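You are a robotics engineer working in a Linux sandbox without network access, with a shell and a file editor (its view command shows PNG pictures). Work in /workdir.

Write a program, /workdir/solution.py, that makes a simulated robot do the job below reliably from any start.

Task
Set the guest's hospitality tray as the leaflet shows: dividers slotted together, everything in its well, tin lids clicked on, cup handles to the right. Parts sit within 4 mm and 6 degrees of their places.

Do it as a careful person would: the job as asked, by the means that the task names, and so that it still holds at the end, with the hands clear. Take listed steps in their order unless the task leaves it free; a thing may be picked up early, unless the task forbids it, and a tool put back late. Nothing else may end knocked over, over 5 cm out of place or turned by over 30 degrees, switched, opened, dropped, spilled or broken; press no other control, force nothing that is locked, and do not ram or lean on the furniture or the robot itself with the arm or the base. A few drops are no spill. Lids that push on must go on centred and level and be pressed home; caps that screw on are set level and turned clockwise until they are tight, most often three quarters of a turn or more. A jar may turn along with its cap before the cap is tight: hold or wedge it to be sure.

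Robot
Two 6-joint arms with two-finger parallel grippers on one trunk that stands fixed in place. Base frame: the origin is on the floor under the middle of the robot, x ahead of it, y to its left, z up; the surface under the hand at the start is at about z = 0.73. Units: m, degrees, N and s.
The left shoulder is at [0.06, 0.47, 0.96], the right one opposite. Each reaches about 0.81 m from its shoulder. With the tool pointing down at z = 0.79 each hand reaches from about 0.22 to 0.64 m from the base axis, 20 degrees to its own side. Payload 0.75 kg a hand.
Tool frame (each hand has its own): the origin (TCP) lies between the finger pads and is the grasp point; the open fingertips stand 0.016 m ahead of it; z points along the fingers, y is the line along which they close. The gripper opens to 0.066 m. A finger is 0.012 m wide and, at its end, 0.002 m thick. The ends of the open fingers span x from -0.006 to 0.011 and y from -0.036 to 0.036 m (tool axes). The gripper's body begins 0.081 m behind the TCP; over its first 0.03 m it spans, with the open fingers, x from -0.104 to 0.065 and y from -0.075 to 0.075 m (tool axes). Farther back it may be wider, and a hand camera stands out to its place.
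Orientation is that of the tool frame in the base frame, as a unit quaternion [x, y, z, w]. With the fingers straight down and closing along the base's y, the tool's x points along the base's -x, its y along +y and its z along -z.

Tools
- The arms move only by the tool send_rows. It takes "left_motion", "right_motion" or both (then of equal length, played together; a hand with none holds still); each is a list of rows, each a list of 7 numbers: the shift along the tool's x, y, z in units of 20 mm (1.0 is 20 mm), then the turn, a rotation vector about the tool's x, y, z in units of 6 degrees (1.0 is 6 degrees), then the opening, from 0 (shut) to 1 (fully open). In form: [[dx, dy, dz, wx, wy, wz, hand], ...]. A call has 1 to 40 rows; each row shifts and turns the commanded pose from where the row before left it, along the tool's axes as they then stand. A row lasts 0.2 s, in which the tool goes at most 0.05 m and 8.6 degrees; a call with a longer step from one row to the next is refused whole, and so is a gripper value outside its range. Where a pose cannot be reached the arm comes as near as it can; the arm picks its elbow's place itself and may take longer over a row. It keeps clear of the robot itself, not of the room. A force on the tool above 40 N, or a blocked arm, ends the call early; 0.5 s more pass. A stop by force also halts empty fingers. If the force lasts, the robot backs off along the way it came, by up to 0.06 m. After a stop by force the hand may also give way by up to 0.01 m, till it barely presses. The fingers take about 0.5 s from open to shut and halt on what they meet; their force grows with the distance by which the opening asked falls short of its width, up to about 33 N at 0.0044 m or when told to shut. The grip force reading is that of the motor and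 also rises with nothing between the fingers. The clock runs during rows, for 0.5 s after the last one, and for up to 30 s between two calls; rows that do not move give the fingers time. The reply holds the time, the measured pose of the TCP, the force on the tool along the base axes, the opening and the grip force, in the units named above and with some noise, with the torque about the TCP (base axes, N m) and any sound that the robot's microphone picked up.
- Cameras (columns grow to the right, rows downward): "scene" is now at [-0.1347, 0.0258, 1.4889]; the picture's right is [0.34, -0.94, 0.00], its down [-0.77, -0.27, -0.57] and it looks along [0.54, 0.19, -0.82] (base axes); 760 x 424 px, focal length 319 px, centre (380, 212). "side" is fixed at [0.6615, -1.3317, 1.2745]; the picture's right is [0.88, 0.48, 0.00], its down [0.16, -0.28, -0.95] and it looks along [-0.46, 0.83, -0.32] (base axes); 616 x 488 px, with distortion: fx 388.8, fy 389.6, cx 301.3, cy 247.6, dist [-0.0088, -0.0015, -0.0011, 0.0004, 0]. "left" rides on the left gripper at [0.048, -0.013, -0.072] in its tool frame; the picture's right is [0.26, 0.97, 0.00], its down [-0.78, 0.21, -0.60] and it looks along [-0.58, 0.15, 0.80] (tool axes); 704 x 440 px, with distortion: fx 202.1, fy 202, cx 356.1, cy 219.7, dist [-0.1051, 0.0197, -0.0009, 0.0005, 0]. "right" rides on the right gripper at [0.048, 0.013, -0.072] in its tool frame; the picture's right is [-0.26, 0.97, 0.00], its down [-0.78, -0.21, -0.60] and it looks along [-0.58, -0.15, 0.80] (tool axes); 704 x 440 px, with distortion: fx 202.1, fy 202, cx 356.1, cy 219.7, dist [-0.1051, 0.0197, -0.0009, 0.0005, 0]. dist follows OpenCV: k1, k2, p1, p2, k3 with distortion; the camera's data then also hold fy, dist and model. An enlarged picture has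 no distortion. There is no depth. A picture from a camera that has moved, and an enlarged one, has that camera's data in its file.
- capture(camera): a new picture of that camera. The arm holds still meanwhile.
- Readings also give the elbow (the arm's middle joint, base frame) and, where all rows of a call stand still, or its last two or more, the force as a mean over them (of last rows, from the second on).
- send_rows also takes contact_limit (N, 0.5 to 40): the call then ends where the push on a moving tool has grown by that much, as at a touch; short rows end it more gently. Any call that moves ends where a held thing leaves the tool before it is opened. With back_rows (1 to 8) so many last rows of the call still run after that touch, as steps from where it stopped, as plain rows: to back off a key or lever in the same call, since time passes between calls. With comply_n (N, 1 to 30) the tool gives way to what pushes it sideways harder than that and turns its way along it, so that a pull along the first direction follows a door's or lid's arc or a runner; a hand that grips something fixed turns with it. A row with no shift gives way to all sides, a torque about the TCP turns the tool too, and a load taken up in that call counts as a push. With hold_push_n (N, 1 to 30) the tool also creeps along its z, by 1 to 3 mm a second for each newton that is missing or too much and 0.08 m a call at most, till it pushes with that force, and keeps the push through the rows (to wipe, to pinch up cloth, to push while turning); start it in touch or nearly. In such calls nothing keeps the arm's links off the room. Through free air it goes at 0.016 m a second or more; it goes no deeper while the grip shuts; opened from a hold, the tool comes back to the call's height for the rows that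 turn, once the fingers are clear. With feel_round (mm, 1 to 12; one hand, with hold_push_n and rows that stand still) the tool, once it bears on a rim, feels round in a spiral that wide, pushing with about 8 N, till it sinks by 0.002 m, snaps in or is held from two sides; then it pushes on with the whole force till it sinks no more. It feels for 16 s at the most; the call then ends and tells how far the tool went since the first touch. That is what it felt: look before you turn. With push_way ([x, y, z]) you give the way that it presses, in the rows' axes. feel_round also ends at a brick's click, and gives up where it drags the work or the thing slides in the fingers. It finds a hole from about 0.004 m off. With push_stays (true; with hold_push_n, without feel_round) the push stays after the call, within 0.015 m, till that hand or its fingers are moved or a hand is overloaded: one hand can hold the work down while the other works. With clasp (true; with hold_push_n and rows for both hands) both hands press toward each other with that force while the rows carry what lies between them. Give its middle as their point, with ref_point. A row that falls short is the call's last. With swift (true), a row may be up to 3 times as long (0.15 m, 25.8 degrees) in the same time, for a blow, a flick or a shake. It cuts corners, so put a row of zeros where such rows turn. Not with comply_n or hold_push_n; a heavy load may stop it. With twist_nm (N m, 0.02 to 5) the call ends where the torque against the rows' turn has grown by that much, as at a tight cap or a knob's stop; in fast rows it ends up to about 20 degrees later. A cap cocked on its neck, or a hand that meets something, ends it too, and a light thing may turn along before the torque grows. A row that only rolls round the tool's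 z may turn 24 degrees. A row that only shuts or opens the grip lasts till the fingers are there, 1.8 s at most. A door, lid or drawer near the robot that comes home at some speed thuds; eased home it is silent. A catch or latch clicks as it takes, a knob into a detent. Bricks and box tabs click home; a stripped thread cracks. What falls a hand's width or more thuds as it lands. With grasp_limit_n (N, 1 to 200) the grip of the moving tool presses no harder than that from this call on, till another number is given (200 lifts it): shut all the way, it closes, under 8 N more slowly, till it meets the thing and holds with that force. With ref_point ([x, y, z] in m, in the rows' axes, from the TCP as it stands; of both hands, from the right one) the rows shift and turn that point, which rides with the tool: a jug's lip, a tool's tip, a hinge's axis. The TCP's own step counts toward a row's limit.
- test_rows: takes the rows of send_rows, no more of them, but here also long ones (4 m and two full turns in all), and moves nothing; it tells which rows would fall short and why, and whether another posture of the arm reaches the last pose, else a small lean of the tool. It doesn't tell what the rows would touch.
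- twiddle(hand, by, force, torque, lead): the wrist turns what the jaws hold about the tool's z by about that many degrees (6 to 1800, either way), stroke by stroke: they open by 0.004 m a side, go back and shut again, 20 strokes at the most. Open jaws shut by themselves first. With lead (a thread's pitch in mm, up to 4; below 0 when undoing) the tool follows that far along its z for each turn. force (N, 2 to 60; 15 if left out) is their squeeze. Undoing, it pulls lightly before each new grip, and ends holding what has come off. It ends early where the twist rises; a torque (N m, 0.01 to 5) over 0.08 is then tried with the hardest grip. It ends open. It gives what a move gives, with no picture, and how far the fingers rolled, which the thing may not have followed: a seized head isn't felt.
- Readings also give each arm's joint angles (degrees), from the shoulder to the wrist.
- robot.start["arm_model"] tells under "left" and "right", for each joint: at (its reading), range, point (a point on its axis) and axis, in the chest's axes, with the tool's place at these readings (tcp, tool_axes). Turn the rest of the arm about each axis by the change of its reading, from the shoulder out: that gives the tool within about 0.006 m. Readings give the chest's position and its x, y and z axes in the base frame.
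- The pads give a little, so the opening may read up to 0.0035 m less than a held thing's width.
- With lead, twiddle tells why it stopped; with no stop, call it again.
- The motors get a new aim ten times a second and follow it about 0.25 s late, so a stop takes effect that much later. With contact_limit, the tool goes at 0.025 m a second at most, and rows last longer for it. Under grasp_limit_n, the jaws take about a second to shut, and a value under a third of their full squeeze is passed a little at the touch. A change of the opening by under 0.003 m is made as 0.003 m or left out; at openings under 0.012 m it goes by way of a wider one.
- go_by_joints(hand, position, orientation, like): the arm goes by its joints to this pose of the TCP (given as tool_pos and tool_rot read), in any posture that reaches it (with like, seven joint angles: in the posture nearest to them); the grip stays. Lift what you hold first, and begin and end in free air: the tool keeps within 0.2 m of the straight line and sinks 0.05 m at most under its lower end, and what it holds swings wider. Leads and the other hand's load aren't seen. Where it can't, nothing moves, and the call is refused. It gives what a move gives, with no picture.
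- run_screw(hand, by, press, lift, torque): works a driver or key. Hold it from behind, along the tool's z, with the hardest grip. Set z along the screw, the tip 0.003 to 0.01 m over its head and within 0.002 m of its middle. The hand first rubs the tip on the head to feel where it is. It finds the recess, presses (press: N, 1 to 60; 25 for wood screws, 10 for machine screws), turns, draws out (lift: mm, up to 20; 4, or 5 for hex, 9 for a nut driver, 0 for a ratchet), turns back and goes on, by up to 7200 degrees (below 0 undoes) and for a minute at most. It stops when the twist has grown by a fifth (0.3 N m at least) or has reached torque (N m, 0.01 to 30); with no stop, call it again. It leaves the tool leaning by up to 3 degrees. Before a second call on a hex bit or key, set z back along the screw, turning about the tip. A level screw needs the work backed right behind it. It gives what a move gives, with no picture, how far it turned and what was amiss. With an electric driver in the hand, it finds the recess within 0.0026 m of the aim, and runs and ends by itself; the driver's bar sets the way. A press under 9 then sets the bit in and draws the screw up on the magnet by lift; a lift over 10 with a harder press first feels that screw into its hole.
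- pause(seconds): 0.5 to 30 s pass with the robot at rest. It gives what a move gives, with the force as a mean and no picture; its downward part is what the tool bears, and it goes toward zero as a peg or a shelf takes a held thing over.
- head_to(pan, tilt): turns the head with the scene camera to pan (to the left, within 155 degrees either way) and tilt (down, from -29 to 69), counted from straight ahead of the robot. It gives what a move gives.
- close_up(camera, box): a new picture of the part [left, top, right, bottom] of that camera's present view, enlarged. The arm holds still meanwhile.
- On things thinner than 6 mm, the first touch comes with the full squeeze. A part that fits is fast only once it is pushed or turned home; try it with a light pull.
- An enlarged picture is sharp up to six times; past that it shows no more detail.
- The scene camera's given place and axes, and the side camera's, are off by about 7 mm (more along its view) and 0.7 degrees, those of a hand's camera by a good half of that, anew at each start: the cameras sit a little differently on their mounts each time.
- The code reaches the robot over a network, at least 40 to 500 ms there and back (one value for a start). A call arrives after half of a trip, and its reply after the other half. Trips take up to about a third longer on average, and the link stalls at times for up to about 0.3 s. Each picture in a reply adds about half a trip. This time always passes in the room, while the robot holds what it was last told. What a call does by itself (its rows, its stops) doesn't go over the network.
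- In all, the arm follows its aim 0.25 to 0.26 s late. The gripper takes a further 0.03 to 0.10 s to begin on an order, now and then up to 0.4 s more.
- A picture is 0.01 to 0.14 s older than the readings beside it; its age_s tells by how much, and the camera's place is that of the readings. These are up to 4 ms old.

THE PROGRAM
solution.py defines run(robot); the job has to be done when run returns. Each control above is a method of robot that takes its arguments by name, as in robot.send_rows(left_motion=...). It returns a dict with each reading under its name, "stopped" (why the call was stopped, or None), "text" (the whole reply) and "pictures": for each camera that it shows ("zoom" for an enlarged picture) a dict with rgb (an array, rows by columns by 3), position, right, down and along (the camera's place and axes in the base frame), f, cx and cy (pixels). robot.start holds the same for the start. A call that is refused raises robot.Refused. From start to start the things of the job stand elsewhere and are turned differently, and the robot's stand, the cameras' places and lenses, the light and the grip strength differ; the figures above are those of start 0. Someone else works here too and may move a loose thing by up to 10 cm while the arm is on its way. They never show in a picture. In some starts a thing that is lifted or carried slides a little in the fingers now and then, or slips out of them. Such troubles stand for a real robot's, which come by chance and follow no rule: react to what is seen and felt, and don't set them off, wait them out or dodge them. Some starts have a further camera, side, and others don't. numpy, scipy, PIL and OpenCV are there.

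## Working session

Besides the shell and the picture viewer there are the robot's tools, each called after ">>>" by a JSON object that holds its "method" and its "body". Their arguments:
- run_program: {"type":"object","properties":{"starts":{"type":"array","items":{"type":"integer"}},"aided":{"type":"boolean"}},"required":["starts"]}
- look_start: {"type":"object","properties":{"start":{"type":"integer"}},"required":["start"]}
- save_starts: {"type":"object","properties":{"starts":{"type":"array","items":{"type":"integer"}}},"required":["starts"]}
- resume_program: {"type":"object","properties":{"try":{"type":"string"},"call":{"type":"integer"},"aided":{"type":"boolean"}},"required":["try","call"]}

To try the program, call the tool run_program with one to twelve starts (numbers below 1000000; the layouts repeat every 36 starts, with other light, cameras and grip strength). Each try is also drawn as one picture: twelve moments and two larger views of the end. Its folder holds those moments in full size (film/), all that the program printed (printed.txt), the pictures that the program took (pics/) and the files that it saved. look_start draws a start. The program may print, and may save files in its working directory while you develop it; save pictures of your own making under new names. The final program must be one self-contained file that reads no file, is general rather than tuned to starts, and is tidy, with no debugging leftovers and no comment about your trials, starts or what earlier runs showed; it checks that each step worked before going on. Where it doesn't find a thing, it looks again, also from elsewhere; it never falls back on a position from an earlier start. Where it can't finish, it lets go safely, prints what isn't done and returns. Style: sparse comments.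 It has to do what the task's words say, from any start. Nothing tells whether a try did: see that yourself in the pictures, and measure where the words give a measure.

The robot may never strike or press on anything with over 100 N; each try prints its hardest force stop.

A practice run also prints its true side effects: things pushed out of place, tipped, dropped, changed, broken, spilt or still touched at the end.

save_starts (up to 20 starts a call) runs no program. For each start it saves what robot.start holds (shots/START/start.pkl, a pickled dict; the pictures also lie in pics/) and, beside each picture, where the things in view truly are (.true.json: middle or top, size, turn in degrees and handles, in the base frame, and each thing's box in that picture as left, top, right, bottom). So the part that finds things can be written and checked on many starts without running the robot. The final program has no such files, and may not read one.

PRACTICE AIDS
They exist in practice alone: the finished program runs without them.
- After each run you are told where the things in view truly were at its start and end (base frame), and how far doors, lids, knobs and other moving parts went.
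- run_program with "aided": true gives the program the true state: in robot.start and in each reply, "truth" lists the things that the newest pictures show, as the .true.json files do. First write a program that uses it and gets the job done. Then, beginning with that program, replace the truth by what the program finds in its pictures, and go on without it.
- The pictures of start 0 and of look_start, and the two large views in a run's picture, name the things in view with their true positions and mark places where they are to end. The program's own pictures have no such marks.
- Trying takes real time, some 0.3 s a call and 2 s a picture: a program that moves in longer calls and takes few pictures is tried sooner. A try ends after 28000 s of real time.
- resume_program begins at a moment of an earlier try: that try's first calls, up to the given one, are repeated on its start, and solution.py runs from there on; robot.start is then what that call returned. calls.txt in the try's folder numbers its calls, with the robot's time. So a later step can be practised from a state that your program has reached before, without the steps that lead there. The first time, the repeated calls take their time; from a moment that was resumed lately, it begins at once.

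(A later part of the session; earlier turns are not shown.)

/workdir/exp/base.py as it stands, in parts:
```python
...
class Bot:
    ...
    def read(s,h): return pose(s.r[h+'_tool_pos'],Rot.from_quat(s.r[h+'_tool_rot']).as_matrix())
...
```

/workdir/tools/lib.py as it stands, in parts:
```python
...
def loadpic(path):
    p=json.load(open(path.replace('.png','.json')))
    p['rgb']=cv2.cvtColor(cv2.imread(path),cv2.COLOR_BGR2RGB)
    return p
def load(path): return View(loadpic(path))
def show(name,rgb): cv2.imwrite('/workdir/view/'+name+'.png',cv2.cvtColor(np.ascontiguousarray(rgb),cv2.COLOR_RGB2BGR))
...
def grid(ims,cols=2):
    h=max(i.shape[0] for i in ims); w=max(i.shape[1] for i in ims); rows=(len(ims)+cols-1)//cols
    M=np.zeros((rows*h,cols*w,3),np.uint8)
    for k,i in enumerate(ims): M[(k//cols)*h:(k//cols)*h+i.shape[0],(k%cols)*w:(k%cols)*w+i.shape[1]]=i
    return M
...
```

```bash
cd /workdir; cat src/30_shapes.py; cat exp/shapes0.py
```

```text
# Shapes give the edges that an eye would see. Their measures are in mm, each in its own frame with z up from its foot.
FLOOR, FOAM, RIM, POSTS = 7.55, 14.0, 24.5, 26.0
INNER, OUTER = (172.5, 102.5), (180.0, 110.0)
BLOCK = ((87.1, -99.8, FOAM), (170.2, -3.65, 24.0))
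CROSSING, GROOVE = (82.05, 14.3), 2.57
WELLS = {
    "mild capsule": [(107.1, -77.7, 13.54), (149.1, -77.7, 13.54)],
    "strong capsule": [(107.1, -23.7, 13.54), (149.1, -23.7, 13.54)],
    "milk": [(-46.0, -7.75, 13.65), (-46.0, -82.75, 13.65)],
    "green tin": [(-13.0, 59.25, 24.8)],
    "red tin": [(48.0, 59.25, 24.8)],
    "sugar bowl": [(128.0, 59.25, 25.0)],
    "saucer": [(-116.0, -44.75, 29.0), (24.0, -44.75, 29.0)],
    "bottle": [(-140.0, 59.25, 27.78), (-76.0, 59.25, 27.78)],
}


def ring(r, z, step, x=0.0, y=0.0):
    """Points of a level circle, their tangents and their outward directions."""
    a = np.linspace(0, 2 * np.pi, max(12, int(2 * np.pi * r / step)), endpoint=False)
    out = np.stack([np.cos(a), np.sin(a), 0 * a], -1)
    return out * r + (x, y, z), np.cross(UP, out), out


def line(a, b, step):
    a, b = np.array(a, float), np.array(b, float)
    n = max(1, int(norm(b - a) / step))
    return a + (b - a) * ((np.arange(n) + 0.5) / n)[:, None], np.tile(unit(b - a), (n, 1))


def joined(parts):
    return np.vstack([p[0] for p in parts]), np.vstack([p[1] for p in parts])


def towards(P, eye, z):
    """Where the sight lines from P to the eye pass height z."""
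    return P + (eye - P) * (z - P[:, 2:]) / np.maximum(eye[2] - P[:, 2:], 1e-3)


def behind_box(P, eye, lo, hi):
    d = eye - P
    d = np.where(np.abs(d) < 1e-9, 1e-9, d)
    a, b = (np.array(lo) - P) / d, (np.array(hi) - P) / d
    enter, leave = np.minimum(a, b).max(1), np.maximum(a, b).min(1)
    return (enter < leave) & (leave > 0) & (enter < 1)


def corners(lo, hi):
    return np.array([(x, y, z) for x in (lo[0], hi[0]) for y in (lo[1], hi[1]) for z in (lo[2], hi[2])], float)


class Shape:
    def outline(self, eye, step):
        P, t = self.edges(eye / MM, step / MM)
        return P * MM, t


class TrayShape(Shape):
    """x runs to the guest's right and y away from the guest."""

    size = 360 * MM

    def edges(self, eye, step):
        (ix, iy), (gx, gy), ((x0, y0, _), (x1, y1, top)) = INNER, CROSSING, BLOCK
        parts, rim = [], []
        for kind, wells in WELLS.items():
            mouth, bottom = (top, FOAM) if "capsule" in kind else (FOAM, FLOOR)
            for x, y, r in wells:
                P, t, _ = ring(r, bottom, step, x, y)
                ok = np.linalg.norm(towards(P, eye, mouth)[:, :2] - (x, y), axis=1) < r - 0.3
                (parts if mouth == FOAM else rim).extend([ring(r, mouth, step, x, y), (P[ok], t[ok])])
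        for s in (-1, 1):
            parts += [line((a, gy + s * GROOVE, FOAM), (b, gy + s * GROOVE, FOAM), step) for a, b in ((8 - ix, gx - 4), (gx + 4, ix - 8))]
            parts += [line((gx + s * GROOVE, a, FOAM), (gx + s * GROOVE, b, FOAM), step) for a, b in ((-iy, gy - 4), (gy + 4, iy))]
            parts += [line((-ix, s * iy, FOAM), (gx, s * iy, FOAM), step), line((s * ix, gy + 12, FOAM), (s * ix, iy, FOAM), step)]
        parts.append(line((-ix, -iy, FOAM), (-ix, gy - 12, FOAM), step))
        P, t = joined(parts)
        ok = ~behind_box(P, eye, (x0 - 1, y0 - 1, FOAM), (x1 + 1, y1 + 1, top))
        block = [(x0, y0, top), (x1, y0, top), (x1, y1, top), (x0, y1, top)]
        P, t = joined([(P[ok], t[ok])] + rim + [line(block[i - 1], block[i], step) for i in range(4)])
        ok = (np.abs(towards(P, eye, RIM)[:, :2]) < np.array(INNER) - 0.5).all(1)
        parts = [(P[ok], t[ok])]
        ox, oy, oz = OUTER[0] - 0.4, OUTER[1] - 0.5, RIM + 0.45
        for s in (-1, 1):
            parts += [line((-ix, s * iy, RIM), (ix, s * iy, RIM), step), line((s * ix, -iy, RIM), (s * ix, iy, RIM), step)]
            if s * eye[1] < oy:
                parts.append(line((-ox, s * oy, oz), (ox, s * oy, oz), step))
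            if s * eye[0] < ox:
                parts.append(line((s * ox, -oy, oz), (s * ox, oy, oz), step))
        return joined(parts)


class Turned(Shape):
    """A round thing: its outer profile, the circles and flanks that show as edges, and circles seen through a mouth."""

    def __init__(self, profile, circles, flanks=(), sunk=()):
        self.profile = np.array(profile, float)
        self.circles = [(*c, 0, 0)[:4] for c in circles]
        self.flanks, self.sunk = flanks, sunk
        self.radius, self.height = self.profile.max(0) * MM
        self.size = max(2 * self.radius, self.height)
        self.levels = np.unique(np.r_[np.linspace(0, self.profile[-1, 1], 14), self.profile[:, 1]])
        self.skin = np.vstack([ring(r, z, min(r * 0.4, 10))[0] for r, z in self.profile]) * MM
        self.hulls = [self.skin]

    def width(self, z):
        return np.interp(z, self.profile[:, 1], self.profile[:, 0])

    def hides(self, P, eye):
        rise = eye[2] - P[:, 2:]
        s = (self.levels - P[:, 2:]) / np.where(np.abs(rise) < 1e-3, 1e-3, rise)
        Q = P[:, None, :2] + s[..., None] * (eye[:2] - P[:, None, :2])
        return ((s > 1e-6) & (s < 1) & (np.linalg.norm(Q, axis=-1) < self.width(self.levels) - 0.25)).any(1)

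    def edges(self, eye, step):
        parts = []
        for r, z, round_r, round_z in self.circles:
            P, t, out = ring(r, z, step)
            ok = ~self.hides(P, eye)
            a = np.arctan2(np.abs(((eye - P) * out).sum(1)), abs(eye[2] - z))[:, None]
            parts.append(((P + out * round_r * (np.cos(a) - 1) + UP * round_z * (np.sin(a) - 1))[ok], t[ok]))
        far, way = np.hypot(*eye[:2]), np.arctan2(eye[1], eye[0])
        for z0, z1 in self.flanks:
            n = max(2, int((z1 - z0) / step / 1.3))
            z = z0 + (z1 - z0) * (np.arange(n) + 0.5) / n
            r, slope = self.width(z), (self.width(z + 0.3) - self.width(z - 0.3)) / 0.6
            c = (r + slope * (eye[2] - z)) / max(far, 1e-3)
            z, r, slope, c = (v[np.abs(c) < 0.95] for v in (z, r, slope, c))
            for side in (-1, 1):
                a = way + side * np.arccos(c)
                P = np.stack([r * np.cos(a), r * np.sin(a), z], -1)
                ok = ~self.hides(P, eye)
                parts.append((P[ok], unit(np.cross(np.stack([np.cos(a), np.sin(a), -slope], -1), eye - P))[ok]))
        for r, z, mouth, top in self.sunk:
            P, t, _ = ring(r, z, step)
            ok = (np.linalg.norm(towards(P, eye, top)[:, :2], axis=1) < mouth - 0.3) & (eye[2] > top)
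            parts.append((P[ok], t[ok]))
        return joined(parts)


class Divider(Shape):
    """A board along x with a slot from its upper or lower edge; it may stand in a holder (length, width, height)."""

    def __init__(self, length, slot, slot_up, holder=None):
        self.size, self.radius, self.height = length * MM, length / 2 * MM, 34 * MM
        half, a, b = length / 2, slot - 2.9, slot + 2.9
        notch = [(b, 34), (b, 17), (a, 17), (a, 34)] if slot_up else [(b, 0), (b, 17), (a, 17), (a, 0)]
        face = [(half, 0), (half, 34), *notch, (-half, 34), (-half, 0)] if slot_up else [(half, 34), (half, 0), *notch, (-half, 0), (-half, 34)]
        self.lines = [((p[0], y, p[1]), (q[0], y, q[1])) for y in (-2, 2) for p, q in zip(face, face[1:] + face[:1])]
        self.lines += [((x, -2, z), (x, 2, z)) for x, z in face]
        bridge = (0, 17) if slot_up else (17, 34)
        self.boxes = [((-half, -2, 0), (a, 2, 34)), ((b, -2, 0), (half, 2, 34)), ((-half, -2, bridge[0]), (half, 2, bridge[1]))]
        self.hulls = [corners((-half, -2, 0), (half, 2, 34)) * MM]
        self.skin = np.array([(x, y, z) for x in np.linspace(-half, half, 24) for y in (-2, 2) for z in (0, 34)]) * MM
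        if holder:
            x, y, z = holder[0] / 2, holder[1] / 2, holder[2]
            self.boxes.append(((-x, -y, -4), (x, y, z)))
            self.lines += [((-x, s * y, z), (x, s * y, z)) for s in (-1, 1)]

    def edges(self, eye, step):
        # Edges across the length are few, so they are sampled more closely.
        P, t = joined([line(a, b, step if a[0] != b[0] else step / 3) for a, b in self.lines])
        ok = ~np.any([behind_box(P, eye, np.add(lo, 0.02), np.subtract(hi, 0.02)) for lo, hi in self.boxes], 0)
        return P[ok], t[ok]


class Fingers(Shape):
    """The fingers in the tool's frame."""

    size = 30 * MM
    BULK = [(7.8, 0, 16.7), (-1.7, 0, 16.3), (-13, 3, -15), (7.8, 2.4, 16.7), (12.9, 12.8, -8), (-24, 5, -55), (9, 30, -27),
            (19, 32, -40), (21, 33, -49), (15, 34, -56), (-17, 6, -60)]

    def __init__(self, opening):
        self.half = opening / 2 / MM
        self.hulls = [(np.array(self.BULK) + (0, self.half, 0)) * (1, s, 1) * MM for s in (-1, 1)]

    def edges(self, eye, step):
        a, b, c, d, e = np.array([(7.79, 0.26, 16.73), (-1.71, 0.08, 16.32), (-12.99, 3.21, -15), (12.88, 12.79, -8), (7.79, 2.39, 16.73)]) + (0, self.half, 0)
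        return joined([line((p + (q - p) * 0.1) * (1, s, 1), (p + (q - p) * 0.92) * (1, s, 1), norm(q - p) / n)
                       for s in (-1, 1) for p, q, n in ((a, b, 12), (b, c, 24), (e, d, 24))])
class NS:
    def __init__(s,d): s.__dict__.update(d)
DEF={
'cap':(dict(r0=11,r1=13.1,z1=26.8,R=16,H=28.6,a=11.28,b=9.9,c=4.45),lambda g:Turned([(g.r0,0),(g.r1,g.z1-.01),(g.R,g.z1),(g.R,g.H)],[(g.r0,0),(g.R,g.z1),(g.R,g.H),(g.a,g.H),(g.b,g.H),(g.c,g.H)],[(1,25)]),('R',)),
'milk':(dict(r0=12.3,r1=13.8,z1=24.5,R=16,rb=15.3,H=26.5,a=11.28,b=9.9,c=4.45),lambda g:Turned([(g.r0,0),(g.r1,g.z1-.01),(g.R,g.z1),(g.R,g.H)],[(g.r0,0),(g.R,g.z1),(g.rb,g.H),(g.a,g.H),(g.b,g.H),(g.c,g.H)],[(1,22)]),('a',)),
'tin':(dict(R=24,z1=50,rn=22.3,H=60,r0=24,f=0.5,z2=50,ri=21.5),lambda g:Turned([(g.R,0),(g.R,g.z1),(g.rn,g.z1+.01),(g.rn,g.H)],[(g.R,0,.5,-.5),(g.rn,g.z1+.02),(g.rn,g.H,g.f,g.f)],[(1,48),(53,59)]),('R',)),
'lid':(dict(R=24.2,H=14.5,r0=24.1,f=0.8),lambda g:Turned([(g.r0,0),(g.R,g.H)],[(g.r0,0),(g.R,g.H,g.f,g.f)],[(1,13)]),()),
'cup':(dict(r0=19.5,r1=20.5,r2=24.8,r3=26.9,r4=28.8,R=29.3,H=56,ri=26.2),lambda g:Turned([(g.r0,0),(g.r1,5),(g.r2,11),(g.r3,20),(g.r4,35),(g.R,g.H)],[(g.r0,0),(g.R,g.H),(g.ri,g.H)],[(6,54)]),('H',)),
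'bowl':(dict(r0=24,r1=24.3,r2=26.2,r3=27.3,R=28,H=46,ri=24.9),lambda g:Turned([(g.r0,0),(g.r1,7),(g.r2,15),(g.r3,27),(g.R,g.H)],[(g.r0,0),(g.R,g.H),(g.ri,g.H)],[(1,44)]),('R',)),
'slid':(dict(r0=23,z1=5.5,R=28,z2=8.5,z3=13,rk=6.5,rk2=7.4,H=28,f=0.7,fk=2.),lambda g:Turned([(g.r0,0),(g.r0,g.z1-.01),(g.R,g.z1),(g.R,g.z2),(g.rk,g.z3),(g.rk2,g.H)],[(g.R,g.z1),(g.R,g.z2,g.f,g.f),(g.rk2,g.H,g.fk,g.fk)],[(15,25)]),('R','H')),
'saucer':(dict(r0=28,z1=18.5,R=53.5,H=20.3,ri=22.3,zi=12.4,zf=8,rf=21.5,f=0.5),lambda g:Turned([(g.r0,0),(g.r0,7),(g.R,g.z1),(g.R,g.H)],[(g.R,g.H,g.f,g.f)],[],[(g.ri,g.zi,g.R,g.H),(g.rf,g.zf,g.ri,g.zi)]),('R',)),
'bottle':(dict(R=26.8,za=30,zb=38.5,zc=71.5,z1=94,r2=21,r3=13,z3=128,zk=137,rc=15,H=152,f=1.),lambda g:Turned([(g.R,0),(g.R,g.z1),(g.r2,115),(g.r3,g.z3),(g.r3,g.zk-.01),(g.rc,g.zk),(g.rc,g.H)],[(g.R,0,2,-2),(g.R,g.za),(g.R,g.zb),(g.R,g.zc),(g.rc,g.zk),(g.rc,g.H,g.f,g.f)],[(5,130),(143,153)]),()),
}
```

```bash
cd /workdir; cat src/40_arm.py; cat tools/lib.py tools/truth.py
```

```text
class Trouble(Exception):
    """A step did not work; the state of the job has to be looked at again."""


def turn_z(a):
    c, s, o = np.cos(a), np.sin(a), np.zeros_like(a)
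    return np.moveaxis(np.array([[c, -s, o], [s, c, o], [o, o, o + 1]]), (0, 1), (-2, -1))


def turn_y(a):
    c, s, o = np.cos(a), np.sin(a), np.zeros_like(a)
    return np.moveaxis(np.array([[c, o, s], [o, o + 1, o], [-s, o, c]]), (0, 1), (-2, -1))


def hand_down(yaw, lean=0.0):
    """The tool pointing down, leaning by so much towards the side away from its camera, which is the side of yaw."""
    return rot((0, 0, yaw)) @ rot((0, np.pi - lean, 0))


class Chain:
    """Kinematics in plain angles: waist, shoulder from upright, elbow from straight, and the wrist's roll, pitch, roll."""

    USED = [0, 1, 3, 4, 5, 6]

    def __init__(self, model, chest):
        at, limits = (np.radians(model[k])[self.USED] for k in ("at", "range"))
        points, axes = np.array(model["point"])[self.USED] + chest, unit(np.array(model["axis"])[self.USED])
        T = pose(np.add(model["tcp"], chest), square(np.array(model["tool_axes"]).T))

        def off_axis(p, i):
            return norm(np.cross(p - points[i], axes[i]))

        self.base = np.r_[points[0, :2], points[1, 2]]
        self.upper, self.hand = off_axis(self.base, 2), off_axis(T[:3, 3], 4)
        self.fore = off_axis(T[:3, 3] - self.hand * T[:3, 2], 2)
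        self.reach, self.roll = self.upper + self.fore, 0.0
        q = self.solve(T)
        self.sign = np.sign((self.forward(q)[1][3:].T * axes).sum(1))
        self.zero = at - self.sign * q
        self.low, self.high = np.sort((limits - self.zero[:, None]) * self.sign[:, None]).T
        self.roll = (self.low[5] + self.high[5]) / 2

    def forward(self, q):
        """The tool's pose and its Jacobian."""
        R, p, origins, axes = np.eye(3), self.base, [], []
        for a, k, length in zip(q, (2, 1, 1, 2, 1, 2), (0, self.upper, self.fore, 0, self.hand, 0)):
            origins.append(p)
            axes.append(R[:, k])
            R = R @ rot(np.eye(3)[k] * a)
            p = p + R[:, 2] * length
        return pose(p, R), np.vstack([np.cross(axes, p - np.array(origins)).T, np.array(axes).T])

    def solve(self, T):
        """Joint angles for one pose or many; the elbow comes out straight where the pose is too far."""
        w = T[..., :3, 3] - self.hand * T[..., :3, 2] - self.base
        far = np.linalg.norm(w, axis=-1)
        waist = np.arctan2(w[..., 1], w[..., 0])
        elbow = np.arccos(np.clip((far ** 2 - self.upper ** 2 - self.fore ** 2) / (2 * self.upper * self.fore), -1, 1))
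        shoulder = np.arccos(w[..., 2] / far) - np.arctan2(self.fore * np.sin(elbow), self.upper + self.fore * np.cos(elbow))
        R = np.swapaxes(turn_z(waist) @ turn_y(shoulder + elbow), -1, -2) @ T[..., :3, :3]
        roll = self.roll + wrap(np.arctan2(R[..., 2, 1], -R[..., 2, 0]) - self.roll)
        return np.stack([waist, shoulder, elbow, np.arctan2(R[..., 1, 2], R[..., 0, 2]), np.arccos(np.clip(R[..., 2, 2], -1, 1)), roll], -1)

    def room(self, q):
        """How far, in radians, the angles keep from their limits, a straight elbow and a straight wrist."""
        to_limits = np.minimum(q - self.low, self.high - q).min(-1) - 4 * DEG
        return np.minimum.reduce([to_limits, q[..., 2] - 14 * DEG, q[..., 4] - 14 * DEG, 100 * DEG - np.abs(q[..., 3])])

    def levers(self, q):
        """Gravity's lever about each joint."""
        fore = self.fore * np.sin(q[..., 1] + q[..., 2])
        hand = self.hand / 2 * np.sin(q[..., 1] + q[..., 2] + q[..., 4])
        return np.stack([0 * fore, self.upper * np.sin(q[..., 1]) + fore + hand, fore + hand, 0 * fore, hand, 0 * fore], -1)


class Arm:
    """One arm. It learns from its camera where its hand truly is, and makes up for the friction of its joints."""

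    # Unknowns: joint offsets, sag, the world's shift, the hand's shift on the wrist, and an error that holds only nearby.
    OFFSET, SAG, WORLD, WRIST, NEARBY = (slice(6 * i, 6 * i + 6) for i in range(5))
    NEARBY_COV = spread(0.35, 0.1)
    STIFFNESS = np.array([90.0, 200.0, 200.0, 25.0, 70.0, 8.0])
    SCATTER = np.array([0.1, 0.14, 0.2, 0.1, 0.15, 0.15]) * DEG

    def __init__(self, link, name):
        self.link, self.name = link, name
        start = link.robot.start
        self.chain = Chain(start["arm_model"][name], np.array(start["chest position"]))
        self.x = np.zeros(30)
        self.P = block_diag(np.diag((np.array([1.2, 0.7, 0.7, 2.8, 2.0, 2.8]) * DEG) ** 2), np.eye(6) * (1.5 * DEG) ** 2,
                            spread(7, np.array([0.15, 0.15, 0.8])), spread(0.4, 0.4), self.NEARBY_COV)
        self.q = self.angles(start)
        self.aim = self.chain.forward(self.q)[0]
        self.opening, self.trim = 1.0, np.zeros((2, 6))
        self.held, self.hold, self.hold_cov = None, None, None
        self.told_mount = inv(self.aim) @ View(start["pictures"][name]).told if name in start["pictures"] else None
        self.mount = None

    @property
    def width(self):
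        return self.link.state[self.name + "_gripper_width"]

    @property
    def force(self):
        return np.array(self.link.state[self.name + "_wrist_force"])

    @property
    def pose(self):
        return self.truly(self.q)

    def angles(self, state):
        q = (np.radians(state[self.name + "_joint angles"])[Chain.USED] - self.chain.zero) * self.chain.sign
        read = pose(state[self.name + "_tool_pos"], Rotation.from_quat(state[self.name + "_tool_rot"]).as_matrix())
        T, J = self.chain.forward(q)
        w = np.array([20000, 20000, 20000, 1700, 1700, 1700])
        return q + np.linalg.lstsq(np.vstack([J * w[:, None], 2000 * np.eye(6)]), np.r_[gap(read, T) * w, np.zeros(6)], rcond=None)[0]

    def moved_to(self, q):
        keep = np.exp(-norm((q - self.q) * (0.5, 0.5, 0.4, 0.2, 0.2, 0.05)) / 0.08)
        self.x[self.NEARBY] *= keep
        self.P[self.NEARBY] *= keep
        self.P[:, self.NEARBY] *= keep
        self.P[self.NEARBY, self.NEARBY] += (1 - keep ** 2) * self.NEARBY_COV
        self.q = q

    def frames(self):
        world = pose(MIDDLE) @ nudge(np.eye(4), self.x[self.WORLD]) @ pose(-MIDDLE)
        return world, nudge(np.eye(4), self.x[self.WRIST])

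    def truly(self, q):
        world, wrist = self.frames()
        q = q + self.x[self.OFFSET] + self.x[self.SAG] * self.chain.levers(q)
        return nudge(world @ self.chain.forward(q)[0] @ wrist, self.x[self.NEARBY])

    def joints(self, T):
        """The readings at which the hand is truly at T (one pose or many)."""
        world, wrist = self.frames()
        T = np.array(T, float)
        T[..., :3, 3] -= self.x[self.NEARBY][:3]
        T[..., :3, :3] = rot(-self.x[self.NEARBY][3:]) @ T[..., :3, :3]
        q = self.chain.solve(inv(world) @ T @ inv(wrist)) - self.x[self.OFFSET]
        return q - self.x[self.SAG] * self.chain.levers(q - self.x[self.SAG] * self.chain.levers(q))

    def room(self, T):
        q = self.joints(T)
        return np.minimum(self.chain.room(q), q[..., 2] + self.x[2] - 14 * DEG)

    def sensitivity(self):
        """How the hand's pose changes with the unknowns."""
        T, J = self.chain.forward(self.q + self.x[self.OFFSET])
        return np.hstack([J, J * self.chain.levers(self.q), carry(T[:3, 3] - MIDDLE), block_diag(T[:3, :3], T[:3, :3]), np.eye(6)])

    def learn(self, H, S, fit, seen):
        """Takes in that a thing, expected with covariance S, was seen shifted by `seen`."""
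        K = self.P @ H.T @ np.linalg.inv(S)
        self.x = self.x + K @ seen
        self.P = self.P - K @ (S - fit.cov) @ K.T

    def play(self, q):
        """How far the aim has to lead each joint when it turns one way and the other."""
        lever = self.chain.levers(q)[1]
        return np.array([[-0.14, -0.5 - 4.0 * lever, -0.8, -0.12, -0.25, -0.14], [0.14, -0.25, 0.05, 0.14, 0.15, 0.16]]) * DEG + self.trim

    def lead(self, q, way):
        back, ahead = self.play(q)
        return q + (ahead + back) / 2 + (ahead - back) / 2 * way

    def send(self, aims, **options):
        """Moves the commanded pose through these joint angles, one row each where the step allows it."""
        rows, at = [], self.aim
        for q in aims:
            T = self.chain.forward(q)[0]
            d = gap(T, at)
            n = int(max(norm(d[:3]) / 0.045, norm(d[3:]) / (8 * DEG))) + 1
            for _ in range(n):
                rows.append([*(at[:3, :3].T @ d[:3] / n / 0.02), *(at[:3, :3].T @ d[3:] / n / (6 * DEG)), self.opening])
                at = nudge(at, d / n)
        for i in range(0, len(rows), 40):
            reply = self.link.call("send_rows", **{self.name + "_motion": np.array(rows[i:i + 40]).tolist()}, **options)
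            if reply["stopped"]:
                self.aim, self.adrift = self.chain.forward(self.q)[0], True
                raise Trouble(f"the {self.name} arm was stopped: {reply['stopped']}")
        self.aim = at
        return reply

    def take_bearings(self):
        """In free air: makes the commanded pose known exactly."""
        T = self.chain.forward(self.lead(self.q, 0))[0]
        try:
            self.link.call("go_by_joints", hand=self.name, position=T[:3, 3].tolist(), orientation=Rotation.from_matrix(T[:3, :3]).as_quat().tolist())
            self.aim, self.adrift = T, False
            self.trim[:] = 0
        except self.link.robot.Refused:
            pass

    def run(self, path, learn=True, **options):
        """Takes the joints through a path, one row for each of its points."""
        steps = np.diff(np.vstack([self.q, path]), axis=0)
        ways = np.tanh(steps / (0.04 * DEG))
        aims = [self.lead(q, way) for q, way in zip(path, ways)]
        reply = self.send(aims, **options)
        if learn:
            miss = np.clip(path[-1] - self.q, -0.6 * DEG, 0.6 * DEG) * (np.abs(ways[-1]) > 0.7)
            ahead = ways[-1] > 0
            self.trim = np.clip(0.95 * self.trim + miss * np.array([np.where(ahead, 0.15, 0.4), np.where(ahead, 0.4, 0.15)]), -1.5 * DEG, 1.5 * DEG)
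        return reply

    def follow(self, poses, **options):
        return self.run(self.joints(np.array(poses)), **options)

    def straight(self, T, step=0.015, **options):
        start = self.pose
        d = gap(T, start)
        n = int(max(norm(d[:3]) / step, norm(d[3:]) / (5 * DEG))) + 1
        return self.follow([nudge(start, d * k / n) for k in range(1, n + 1)], **options)

    def correction(self, T, point, allowed):
        """The joints' step towards T. It uses only joints that do more good than their own scatter does harm.

        The miss is measured at `point`, a frame in the tool, against what is allowed there (mm and degrees)."""
        now = self.pose
        at = now @ point
        W = block_diag(at[:3, :3].T, at[:3, :3].T) / (np.array(allowed) * np.repeat([MM, DEG], 3))[:, None]
        miss = W @ gap(T @ point, at)
        J = W @ carry(at[:3, 3] - now[:3, 3]) @ self.chain.forward(self.q + self.x[self.OFFSET])[1]
        harm = ((J * self.SCATTER) ** 2).sum(0)
        best, step = miss @ miss, np.zeros(6)
        for subset in range(1, 64):
            use = (subset >> np.arange(6) & 1).astype(bool)
            d = np.linalg.solve(J[:, use].T @ J[:, use] + np.eye(use.sum()) * 10, J[:, use].T @ miss)
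            cost = norm(miss - J[:, use] @ d) ** 2 + 0.7 * harm[use].sum()
            if cost < best:
                best, step = cost, np.zeros(6)
                step[use] = d
        return step, norm(miss)

    def settle(self, T, point=np.eye(4), allowed=(0.6, 0.6, 1.0, 1.0, 1.0, 1.0), tries=5):
        for _ in range(tries):
            step, miss = self.correction(T, point, allowed)
            if miss < 1.3 or not step.any():
                break
            self.run([self.q + step])

    def grip(self, width, force=None, wait=2):
        """Sets the fingers while the arm rests."""
        self.opening = float(np.clip(width / SPAN, 0, 1))
        self.send([self.lead(self.q, 0)] * (1 + wait), **({"grasp_limit_n": force} if force else {}))

    def picture(self):
        """A picture of the hand's camera, with the fingers marked as blind; the arm's angles are brought up to date."""
        view = View(self.link.call("capture", camera=self.name)["pictures"][self.name])
        if self.told_mount is None:
            self.told_mount = inv(self.chain.forward(self.q)[0]) @ view.told
        self.moved_to(self.chain.solve(view.told @ inv(self.told_mount)))
        if self.mount is None:
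            fit = locate(Fingers(self.width), np.eye(4), spread(np.array([3.5, 3.5, 5]), 0.35), [(view, self.told_mount, None)], keep=5)
            if not fit.good(0.75):
                raise Trouble(f"the {self.name} camera does not show its fingers")
            self.mount = inv(fit.T) @ self.told_mount
        return self.blinded(view)

    def enlarged(self, view, points):
        """A close-up of points given in the tool's frame."""
        uv = view.pixels(apply(inv(self.mount), points))
        zoom = View(self.link.call("close_up", camera=self.name, box=view.box(uv))["pictures"]["zoom"])
        return self.blinded(zoom)

    def blinded(self, view):
        view.T = self.pose @ self.mount
        for hull in Fingers(self.width).hulls:
            view.cover(view.blind, apply(inv(self.mount), hull), view.f[0] / 50)
        return view


class Link:
    """The way to the robot; it keeps the newest readings."""

    def __init__(self, robot):
        self.robot, self.state, self.arms = robot, robot.start, []
        self.arms = [Arm(self, name) for name in ("left", "right")]

    def call(self, name, **arguments):
        reply = getattr(self.robot, name)(**arguments)
        if "left_tool_pos" in reply:
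            self.state = reply
            for arm in self.arms:
                arm.moved_to(arm.angles(reply))
        return reply
import glob, json, pickle, sys
for f in sorted(glob.glob('/workdir/src/*.py')):
    exec(compile(open(f).read(), f, 'exec'), globals())
np.set_printoptions(precision=4, suppress=True, linewidth=200)
def loadpic(path):
    p=json.load(open(path.replace('.png','.json')))
    p['rgb']=cv2.cvtColor(cv2.imread(path),cv2.COLOR_BGR2RGB)
    return p
def load(path): return View(loadpic(path))
def show(name,rgb): cv2.imwrite('/workdir/view/'+name+'.png',cv2.cvtColor(np.ascontiguousarray(rgb),cv2.COLOR_RGB2BGR))
def overlay(view,items,k=1.5,gamma=0.7,crop=None):
    im=cv2.resize((255*(view.rgb/255.)**gamma).astype(np.uint8),None,fx=k,fy=k,interpolation=cv2.INTER_CUBIC)
    for shape,T,C,mask in items:
        uv,n,J=sample(shape,T,view,C,mask,step_for(shape,T,view,C,3))
        if not len(uv): continue
        o,w=view.edges(uv,n,2)
        for p,a,b in zip(uv,o,w):
            cv2.circle(im,tuple(np.rint(((p+0.5)*k-0.5)*16).astype(int)),10,(0,255,0) if b>0 and abs(a)<1 else (255,0,0),-1,cv2.LINE_AA,4)
    if crop: im=im[int(crop[1]*k):int(crop[3]*k),int(crop[0]*k):int(crop[2]*k)]
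    return im
def grid(ims,cols=2):
    h=max(i.shape[0] for i in ims); w=max(i.shape[1] for i in ims); rows=(len(ims)+cols-1)//cols
    M=np.zeros((rows*h,cols*w,3),np.uint8)
    for k,i in enumerate(ims): M[(k//cols)*h:(k//cols)*h+i.shape[0],(k%cols)*w:(k%cols)*w+i.shape[1]]=i
    return M
def mmdeg(d): return np.r_[d[:3]/MM,d[3:]/DEG].round(2)
import json,glob,sys
def things(s):
    out=[]
    for f in sorted(glob.glob(f'/workdir/shots/{s}/pics/*.true.json')):
        for t in json.load(open(f))['things']:
            if not any(o['name']==t['name'] and o['centre']==t['centre'] for o in out): out.append(t)
    return out
if __name__=='__main__':
    for s in sys.argv[1:]:
        print('start',s)
        for t in sorted(things(s),key=lambda t:t['name']): print('  ',{k:v for k,v in t.items() if k!='box'})
```

```bash
cd /workdir; ls exp runs runs/006_start2 runs/006_start2/pics; python tools/truth.py 0 5; cat solution.py
```

```text
exp:
base.py
col.py
divcal.py
e7.py
e8.py
e9.py
field.pkl
field.py
field2.py
fingcal.py
objcal.py
reach.py
shapes0.py
steps.py
steps2.py
stiff.py
t1.py
t2.py
traycal.py

runs:
003_start4
004_start4
005_start4
006_start13
006_start2
006_start9
007_start4
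008_start4
009_start4

runs/006_start2:
calls.txt
film
film.png
log.pkl
out.txt
pics
printed.txt
solution.py

runs/006_start2/pics:
000_left.json
000_left.png
000_right.json
000_right.png
000_scene.json
000_scene.png
000_side.json
000_side.png
004_scene.json
004_scene.png
005_zoom.json
005_zoom.png
006_zoom.json
006_zoom.png
007_zoom.json
007_zoom.png
008_zoom.json
008_zoom.png
029_right.json
029_right.png
047_right.json
047_right.png
064_right.json
064_right.png
082_right.json
082_right.png
100_right.json
100_right.png
102_right.json
102_right.png
105_right.json
105_right.png
107_right.json
107_right.png
110_right.json
110_right.png
112_right.json
112_right.png
115_right.json
115_right.png
117_right.json
117_right.png
119_right.json
119_right.png
122_right.json
122_right.png
124_right.json
124_right.png
126_right.json
126_right.png
129_right.json
129_right.png
131_right.json
131_right.png
134_right.json
134_right.png
156_left.json
156_left.png
173_left.json
173_left.png
190_left.json
190_left.png
206_left.json
206_left.png
222_left.json
222_left.png
225_left.json
225_left.png
227_left.json
227_left.png
229_left.json
229_left.png
232_left.json
232_left.png
234_left.json
234_left.png
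236_left.json
236_left.png
238_left.json
238_left.png
241_left.json
241_left.png
243_left.json
243_left.png
245_left.json
245_left.png
247_left.json
247_left.png
250_left.json
250_left.png
252_left.json
252_left.png
254_left.json
254_left.png
start 0
   {'name': 'breakfast tea tin', 'centre': [0.522, -0.18, 0.76], 'size': [0.048, 0.048, 0.06], 'yaw': -91.0, 'tilt': 0, 'foot_top_z': [0.73, 0.79]}
   {'name': 'coffee cup', 'centre': [0.546, 0.368, 0.758], 'size': [0.079, 0.058, 0.056], 'yaw': 7.0, 'tilt': 0, 'foot_top_z': [0.73, 0.786]}
   {'name': 'green tea tin', 'centre': [0.481, -0.345, 0.76], 'size': [0.048, 0.048, 0.06], 'yaw': 2.0, 'tilt': 0, 'foot_top_z': [0.73, 0.79]}
   {'name': 'hospitality tray', 'centre': [0.397, 0.123, 0.743], 'size': [0.36, 0.22, 0.026], 'yaw': -88.0, 'tilt': 0, 'foot_top_z': [0.73, 0.756]}
   {'name': 'long divider', 'centre': [0.549, 0.072, 0.751], 'size': [0.342, 0.004, 0.034], 'yaw': -90.0, 'tilt': 0, 'foot_top_z': [0.734, 0.768]}
   {'name': 'mild coffee capsule', 'centre': [0.393, -0.325, 0.744], 'size': [0.032, 0.032, 0.029], 'yaw': 140.0, 'tilt': 0, 'foot_top_z': [0.73, 0.759]}
   {'name': 'mild coffee capsule', 'centre': [0.3, -0.175, 0.744], 'size': [0.032, 0.032, 0.029], 'yaw': -131.0, 'tilt': 0, 'foot_top_z': [0.73, 0.759]}
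   {'name': 'milk portion', 'centre': [0.296, -0.261, 0.743], 'size': [0.032, 0.032, 0.027], 'yaw': 46.0, 'tilt': 0, 'foot_top_z': [0.73, 0.757]}
   {'name': 'milk portion', 'centre': [0.671, -0.296, 0.743], 'size': [0.032, 0.032, 0.027], 'yaw': -144.0, 'tilt': 0, 'foot_top_z': [0.73, 0.757]}
   {'name': 'saucer', 'centre': [0.361, 0.416, 0.74], 'size': [0.107, 0.107, 0.02], 'yaw': -95.0, 'tilt': 0, 'foot_top_z': [0.73, 0.75]}
   {'name': 'saucer', 'centre': [0.342, 0.577, 0.74], 'size': [0.107, 0.107, 0.02], 'yaw': 46.0, 'tilt': 0, 'foot_top_z': [0.73, 0.75]}
   {'name': 'short divider', 'centre': [0.374, -0.099, 0.751], 'size': [0.202, 0.004, 0.034], 'yaw': 2.0, 'tilt': 0, 'foot_top_z': [0.734, 0.768]}
   {'name': 'strong coffee capsule', 'centre': [0.376, -0.175, 0.744], 'size': [0.032, 0.032, 0.029], 'yaw': -10.0, 'tilt': 0, 'foot_top_z': [0.73, 0.759]}
   {'name': 'strong coffee capsule', 'centre': [0.597, -0.127, 0.744], 'size': [0.032, 0.032, 0.029], 'yaw': 77.0, 'tilt': 0, 'foot_top_z': [0.73, 0.759]}
   {'name': 'sugar bowl', 'centre': [0.752, 0.483, 0.753], 'size': [0.056, 0.055, 0.046], 'yaw': -11.0, 'tilt': 0, 'foot_top_z': [0.73, 0.776]}
   {'name': 'sugar bowl lid', 'centre': [0.467, 0.484, 0.744], 'size': [0.056, 0.056, 0.028], 'yaw': -96.0, 'tilt': 0, 'foot_top_z': [0.73, 0.758]}
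start 5
   {'name': 'breakfast tea tin', 'centre': [0.529, -0.276, 0.76], 'size': [0.048, 0.048, 0.06], 'yaw': -98.0, 'tilt': 0, 'foot_top_z': [0.73, 0.79]}
   {'name': 'coffee cup', 'centre': [0.514, 0.265, 0.758], 'size': [0.079, 0.058, 0.056], 'yaw': 1.0, 'tilt': 0, 'foot_top_z': [0.73, 0.786]}
   {'name': 'green tea tin', 'centre': [0.532, -0.36, 0.76], 'size': [0.048, 0.048, 0.06], 'yaw': -78.0, 'tilt': 0, 'foot_top_z': [0.73, 0.79]}
   {'name': 'hospitality tray', 'centre': [0.436, 0.009, 0.743], 'size': [0.36, 0.22, 0.026], 'yaw': -89.0, 'tilt': 0, 'foot_top_z': [0.73, 0.756]}
   {'name': 'long divider', 'centre': [0.583, 0.025, 0.751], 'size': [0.342, 0.004, 0.034], 'yaw': -90.0, 'tilt': 0, 'foot_top_z': [0.734, 0.768]}
   {'name': 'mild coffee capsule', 'centre': [0.641, -0.311, 0.744], 'size': [0.032, 0.032, 0.029], 'yaw': -136.0, 'tilt': 0, 'foot_top_z': [0.73, 0.759]}
   {'name': 'mild coffee capsule', 'centre': [0.273, -0.432, 0.744], 'size': [0.032, 0.032, 0.029], 'yaw': 155.0, 'tilt': 0, 'foot_top_z': [0.73, 0.759]}
   {'name': 'milk portion', 'centre': [0.358, -0.323, 0.743], 'size': [0.032, 0.032, 0.027], 'yaw': -141.0, 'tilt': 0, 'foot_top_z': [0.73, 0.757]}
   {'name': 'milk portion', 'centre': [0.662, -0.229, 0.743], 'size': [0.032, 0.032, 0.027], 'yaw': -151.0, 'tilt': 0, 'foot_top_z': [0.73, 0.757]}
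   {'name': 'saucer', 'centre': [0.332, 0.292, 0.74], 'size': [0.107, 0.107, 0.02], 'yaw': -90.0, 'tilt': 0, 'foot_top_z': [0.73, 0.75]}
   {'name': 'saucer', 'centre': [0.33, 0.529, 0.74], 'size': [0.107, 0.107, 0.02], 'yaw': 173.0, 'tilt': 0, 'foot_top_z': [0.73, 0.75]}
   {'name': 'short divider', 'centre': [0.402, -0.214, 0.751], 'size': [0.202, 0.004, 0.034], 'yaw': -1.0, 'tilt': 0, 'foot_top_z': [0.734, 0.768]}
   {'name': 'strong coffee capsule', 'centre': [0.349, -0.462, 0.744], 'size': [0.032, 0.032, 0.029], 'yaw': 61.0, 'tilt': 0, 'foot_top_z': [0.73, 0.759]}
   {'name': 'strong coffee capsule', 'centre': [0.607, -0.438, 0.744], 'size': [0.032, 0.032, 0.029], 'yaw': 120.0, 'tilt': 0, 'foot_top_z': [0.73, 0.759]}
   {'name': 'sugar bowl', 'centre': [0.634, 0.444, 0.753], 'size': [0.056, 0.055, 0.046], 'yaw': 84.0, 'tilt': 0, 'foot_top_z': [0.73, 0.776]}
   {'name': 'sugar bowl lid', 'centre': [0.545, 0.469, 0.744], 'size': [0.056, 0.056, 0.028], 'yaw': 177.0, 'tilt': 0, 'foot_top_z': [0.73, 0.758]}
import numpy as np, cv2, pickle
from scipy.spatial.transform import Rotation as Rot
np.set_printoptions(precision=4, suppress=True, linewidth=200)
LOG=[]
def pose(p,R):
    T=np.eye(4); T[:3,:3]=R; T[:3,3]=p; return T
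def down(yaw=0,tilt=0,az=0):
    R=Rot.from_euler('z',yaw,degrees=True).as_matrix()@np.diag([-1.,1,-1])
    a=np.radians(az)
    return Rot.from_rotvec(np.radians(tilt)*np.array([np.sin(a),-np.cos(a),0])).as_matrix()@R
class Bot:
    def __init__(s,robot):
        s.robot=robot; s.r=robot.start; s.n=0
        s.cmd={h:s.read(h) for h in('left','right')}; s.grip={'left':1.,'right':1.}
        LOG.append(('start',{k:v for k,v in robot.start.items() if k!='pictures'}))
    def call(s,name,tag=None,**kw):
        r=getattr(s.robot,name)(**kw); s.n+=1
        if 'left_tool_pos' in r: s.r=r
        LOG.append((name,dict(n=s.n,tag=tag,kw=kw,cmd={h:c.copy() for h,c in s.cmd.items()},state={k:v for k,v in s.r.items() if k not in('pictures','truth')},truth=r.get('truth'),text=r['text'],
             pics={c:{k:v for k,v in p.items() if k!='rgb'} for c,p in r['pictures'].items()})))
        return r
    def read(s,h): return pose(s.r[h+'_tool_pos'],Rot.from_quat(s.r[h+'_tool_rot']).as_matrix())
    def rows(s,h,T,n):
        A=s.cmd[h]; w=Rot.from_matrix(A[:3,:3].T@T[:3,:3]).as_rotvec(); out=[]
        for i in range(n):
            R=A[:3,:3]@Rot.from_rotvec(w*i/n).as_matrix()
            out.append([*map(float,R.T@(T[:3,3]-A[:3,3])/n/0.02),*map(float,np.degrees(w)/n/6),s.grip[h]])
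        return out
    def need(s,h,T,step,turn):
        A=s.cmd[h]
        return max(1,int(np.ceil(max(np.linalg.norm(T[:3,3]-A[:3,3])/step,np.degrees(Rot.from_matrix(A[:3,:3].T@T[:3,:3]).magnitude())/turn))))
    def move(s,goals,step=0.03,turn=8,hold=0,tag=None,**kw):
        n=max(s.need(h,T,step,turn) for h,T in goals.items())
        a={h+'_motion':s.rows(h,T,n)+[[0]*6+[s.grip[h]]]*hold for h,T in goals.items()}
        for h,T in goals.items(): s.cmd[h]=T.copy()
        return s.call('send_rows',tag=tag,**a,**kw)
    def err(s,h):
        M=s.read(h); C=s.cmd[h]
        return np.r_[(M[:3,3]-C[:3,3])*1000,np.degrees(Rot.from_matrix(M[:3,:3]@C[:3,:3].T).as_rotvec())].round(2)
    def zoom_at(s,p,P,k,tag=None):
        d=np.array(P)-p['position']; z=d@p['along']
        u,v=p['cx']+p['f']*(d@p['right'])/z, p['cy']+p['f']*(d@p['down'])/z
        return s.call('close_up',tag=tag,camera='scene',box=[int(u-380/k),int(v-212/k),int(u+380/k),int(v+212/k)])
    def save(s): pickle.dump(LOG,open('log.pkl','wb'))
def look(b,cam,full,P,k,tag=None):
    p=full; d=np.array(P)-p['position']; x,y,z=d@p['right'],d@p['down'],d@p['along']; x/=z;y/=z
    if 'dist' in p:
        k1,k2=p['dist'][:2]; r=x*x+y*y; g=1+r*(k1+r*k2); x*=g;y*=g
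    H,W=p['rgb'].shape[:2]
    u=np.clip(p['cx']+p['f']*x,W/2/k,W-W/2/k); v=np.clip(p['cy']+p['f']*y,H/2/k,H-H/2/k)
    return b.call('close_up',tag=tag,camera=cam,box=[int(u-W/2/k),int(v-H/2/k),int(u+W/2/k),int(v+H/2/k)])
def run(robot):
    b=Bot(robot)
    f=open('out.txt','w')
    def P(*a): print(*a,file=f,flush=True)
    try: go(b,P)
    finally: b.save()
def rot(a,t):
    K=np.array([[0,-a[2],a[1]],[a[2],0,-a[0]],[-a[1],a[0],0]]); return np.eye(3)+np.sin(t)*K+(1-np.cos(t))*K@K
class Kin:
    def __init__(s,start,h):
        m=start['arm_model'][h]; j=[0,1,3,4,5,6]; s.h=h
        s.at=np.radians(m['at'])[j]; s.pt=np.array(m['point'])[j]+start['chest position']; s.ax=np.array(m['axis'])[j]
        s.ax/=np.linalg.norm(s.ax,axis=1)[:,None]
        u,_,v=np.linalg.svd(np.array(m['tool_axes']).T); s.T0=pose(np.array(m['tcp'])+start['chest position'],u@v)
    def fk(s,q,full=False):
        T=np.eye(4); P=[];A=[]
        for i in range(6):
            P.append(T[:3,:3]@s.pt[i]+T[:3,3]); A.append(T[:3,:3]@s.ax[i])
            R=rot(s.ax[i],q[i]-s.at[i]); T=T@pose(s.pt[i]-R@s.pt[i],R)
        T=T@s.T0
        if not full: return T
        P=np.array(P);A=np.array(A)
        return T,np.vstack([np.cross(A,T[:3,3]-P).T,A.T]),P,A
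    def ik(s,T,q):
        q=q.copy()
        for _ in range(20):
            M,J,_,_=s.fk(q,True); e=diff(T,M); q+=np.linalg.solve(J.T@J+1e-9*np.eye(6),J.T@e)
        return q
    def q(s,st):
        h=s.h; q0=np.radians(st[h+'_joint angles'])[[0,1,3,4,5,6]]; q=q0.copy()
        T=pose(st[h+'_tool_pos'],Rot.from_quat(st[h+'_tool_rot']).as_matrix())
        w=np.r_[[1/5e-5]*3,[1/6e-4]*3]
        for _ in range(3):
            M,J,P,A=s.fk(q,True)
            Je=np.zeros((3,6)); Je[:,:2]=np.cross(A[:2],P[2]-P[:2]).T
            H=np.vstack([J*w[:,None],Je/1e-4,np.eye(6)/5e-4]); r=np.r_[diff(T,M)*w,(st[h+'_elbow']-P[2])/1e-4,(q0-q)/5e-4]
            q+=np.linalg.lstsq(H,r,rcond=None)[0]
        s.res=r
        return q
def diff(A,B): return np.r_[A[:3,3]-B[:3,3],Rot.from_matrix(A[:3,:3]@B[:3,:3].T).as_rotvec()]
def go(b,P):
    rng=np.random.default_rng(1); h='right'
    K=Kin(b.robot.start,h)
    def jump(T):
        r=b.call('go_by_joints',hand=h,position=T[:3,3].tolist(),orientation=Rot.from_matrix(T[:3,:3]).as_quat().tolist()); b.cmd[h]=T.copy(); return r
    A=pose((0.42,-0.1,0.86),down())
    b.move({'left':pose((0.25,0.68,1.05),down())}); b.move({h:A}); jump(A)
    q0=K.ik(A,K.q(b.r))
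    def series(name,f,n=24):
        L=[];E=[];t=b.r['clock']
        for i in range(n):
            f(i); q=K.q(b.r); L.append(np.degrees(K.ik(b.cmd[h],q)-q)); E.append(b.err(h))
        L=np.array(L)[6:];E=np.array(E)[6:]
        P(name,'dt %.2f'%((b.r['clock']-t)/n),'lag',L.mean(0).round(2),'sd',L.std(0).round(2),'err sd',E.std(0).round(2),'step sd',np.diff(E,axis=0).std(0).round(2))
    series('zero',lambda i:b.move({h:b.cmd[h]}))
    series('tiny',lambda i:b.move({h:raised(b.cmd[h],1e-5*(-1)**i)}))
    series('0.3mm',lambda i:b.move({h:raised(b.cmd[h],3e-4*(-1)**i)}))
    series('2mm',lambda i:b.move({h:raised(b.cmd[h],2e-3*(-1)**i)}))
    st=np.radians([0.1,0.15,0.15,0.15,-0.15,0.15])
    def ramp(fn):
        def f(i): fn(K.fk(K.ik(b.cmd[h],q0)+st))
        return f
    for name,fn in (('rows',lambda T:b.move({h:T})),('rows hold',lambda T:b.move({h:T},hold=3)),('rows slow',lambda T:b.move({h:T},step=0.0004)),('jump',jump)):
        jump(raised(A,0.03)); jump(A)
        series(name,ramp(fn),30)
    def side(i): b.move({h:pose(b.cmd[h][:3,3]+(0.001,0,0),b.cmd[h][:3,:3])})
    jump(raised(A,0.03)); jump(A)
    series('x ramp',side,30)
    for i in range(4):
        jump(raised(A,0.08)); b.move({h:A},step=0.02); P('down',b.err(h),np.degrees(q0-K.q(b.r)).round(2))
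    for i in range(4):
        jump(raised(A,0.08)); jump(A); P('jump',b.err(h),np.degrees(q0-K.q(b.r)).round(2))
    for i in range(4):
        jump(raised(A,0.04)); b.move({h:A},step=0.003); P('slow',b.err(h),np.degrees(q0-K.q(b.r)).round(2))
def raised(T,dz): return pose(T[:3,3]+(0,0,dz),T[:3,:3])
```

View /workdir/start0/pics/000_scene.png

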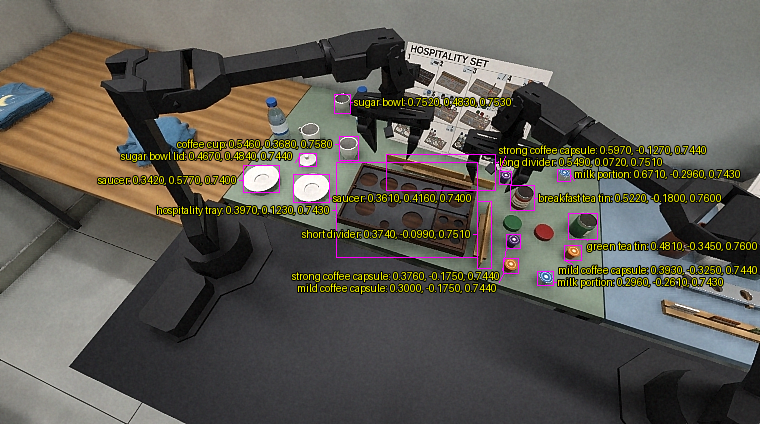

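View /workdir/runs/006_start2/pics/004_scene.png

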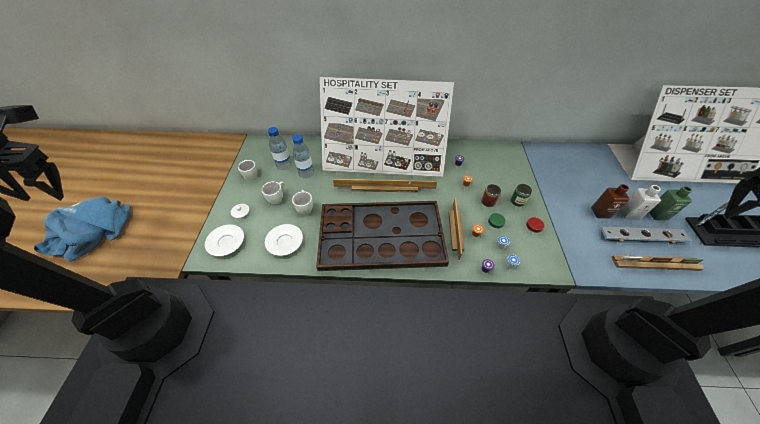

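```bash
cd /workdir; cat > /tmp/a.py <<'E'
exec(open('tools/lib.py').read())
ims=[load(f'runs/006_start9/pics/00{i}_zoom.png').rgb for i in (5,6,7,8)]
show('a',grid(ims,2))
for i in (5,6,7,8): print({k:v for k,v in loadpic(f'runs/006_start9/pics/00{i}_zoom.png').items() if k!='rgb'})
E
python /tmp/a.py; cat runs/006_start9/calls.txt | head -12
```

```text
{'position': [-0.1272, -0.0069, 1.493], 'right': [-0.0856, -0.9963, 0.0], 'down': [-0.7854, 0.0675, -0.6152], 'along': [0.613, -0.0527, -0.7883], 'f': 1130.6, 'cx': 388.0, 'cy': 108.0, 'age_s': 0.015}
{'position': [-0.1272, -0.0069, 1.493], 'right': [-0.0856, -0.9963, 0.0], 'down': [-0.7854, 0.0675, -0.6152], 'along': [0.613, -0.0527, -0.7883], 'f': 849.1, 'cx': 78.1, 'cy': 225.5, 'age_s': 0.017}
{'position': [-0.1272, -0.0069, 1.493], 'right': [-0.0856, -0.9963, 0.0], 'down': [-0.7854, 0.0675, -0.6152], 'along': [0.613, -0.0527, -0.7883], 'f': 849.1, 'cx': 720.9, 'cy': 183.5, 'age_s': 0.018}
{'position': [-0.1272, -0.0069, 1.493], 'right': [-0.0856, -0.9963, 0.0], 'down': [-0.7854, 0.0675, -0.6152], 'along': [0.613, -0.0527, -0.7883], 'f': 1409.9, 'cx': 424.9, 'cy': 528.8, 'age_s': 0.02}
1 5.2 s send_rows
2 6.6 s head_to
3 7.0 s capture
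4 7.5 s close_up
5 8.1 s close_up
6 8.7 s close_up
7 9.2 s close_up
8 14.3 s send_rows
9 17.2 s send_rows
10 18.5 s send_rows
11 19.8 s send_rows
12 21.1 s send_rows
```

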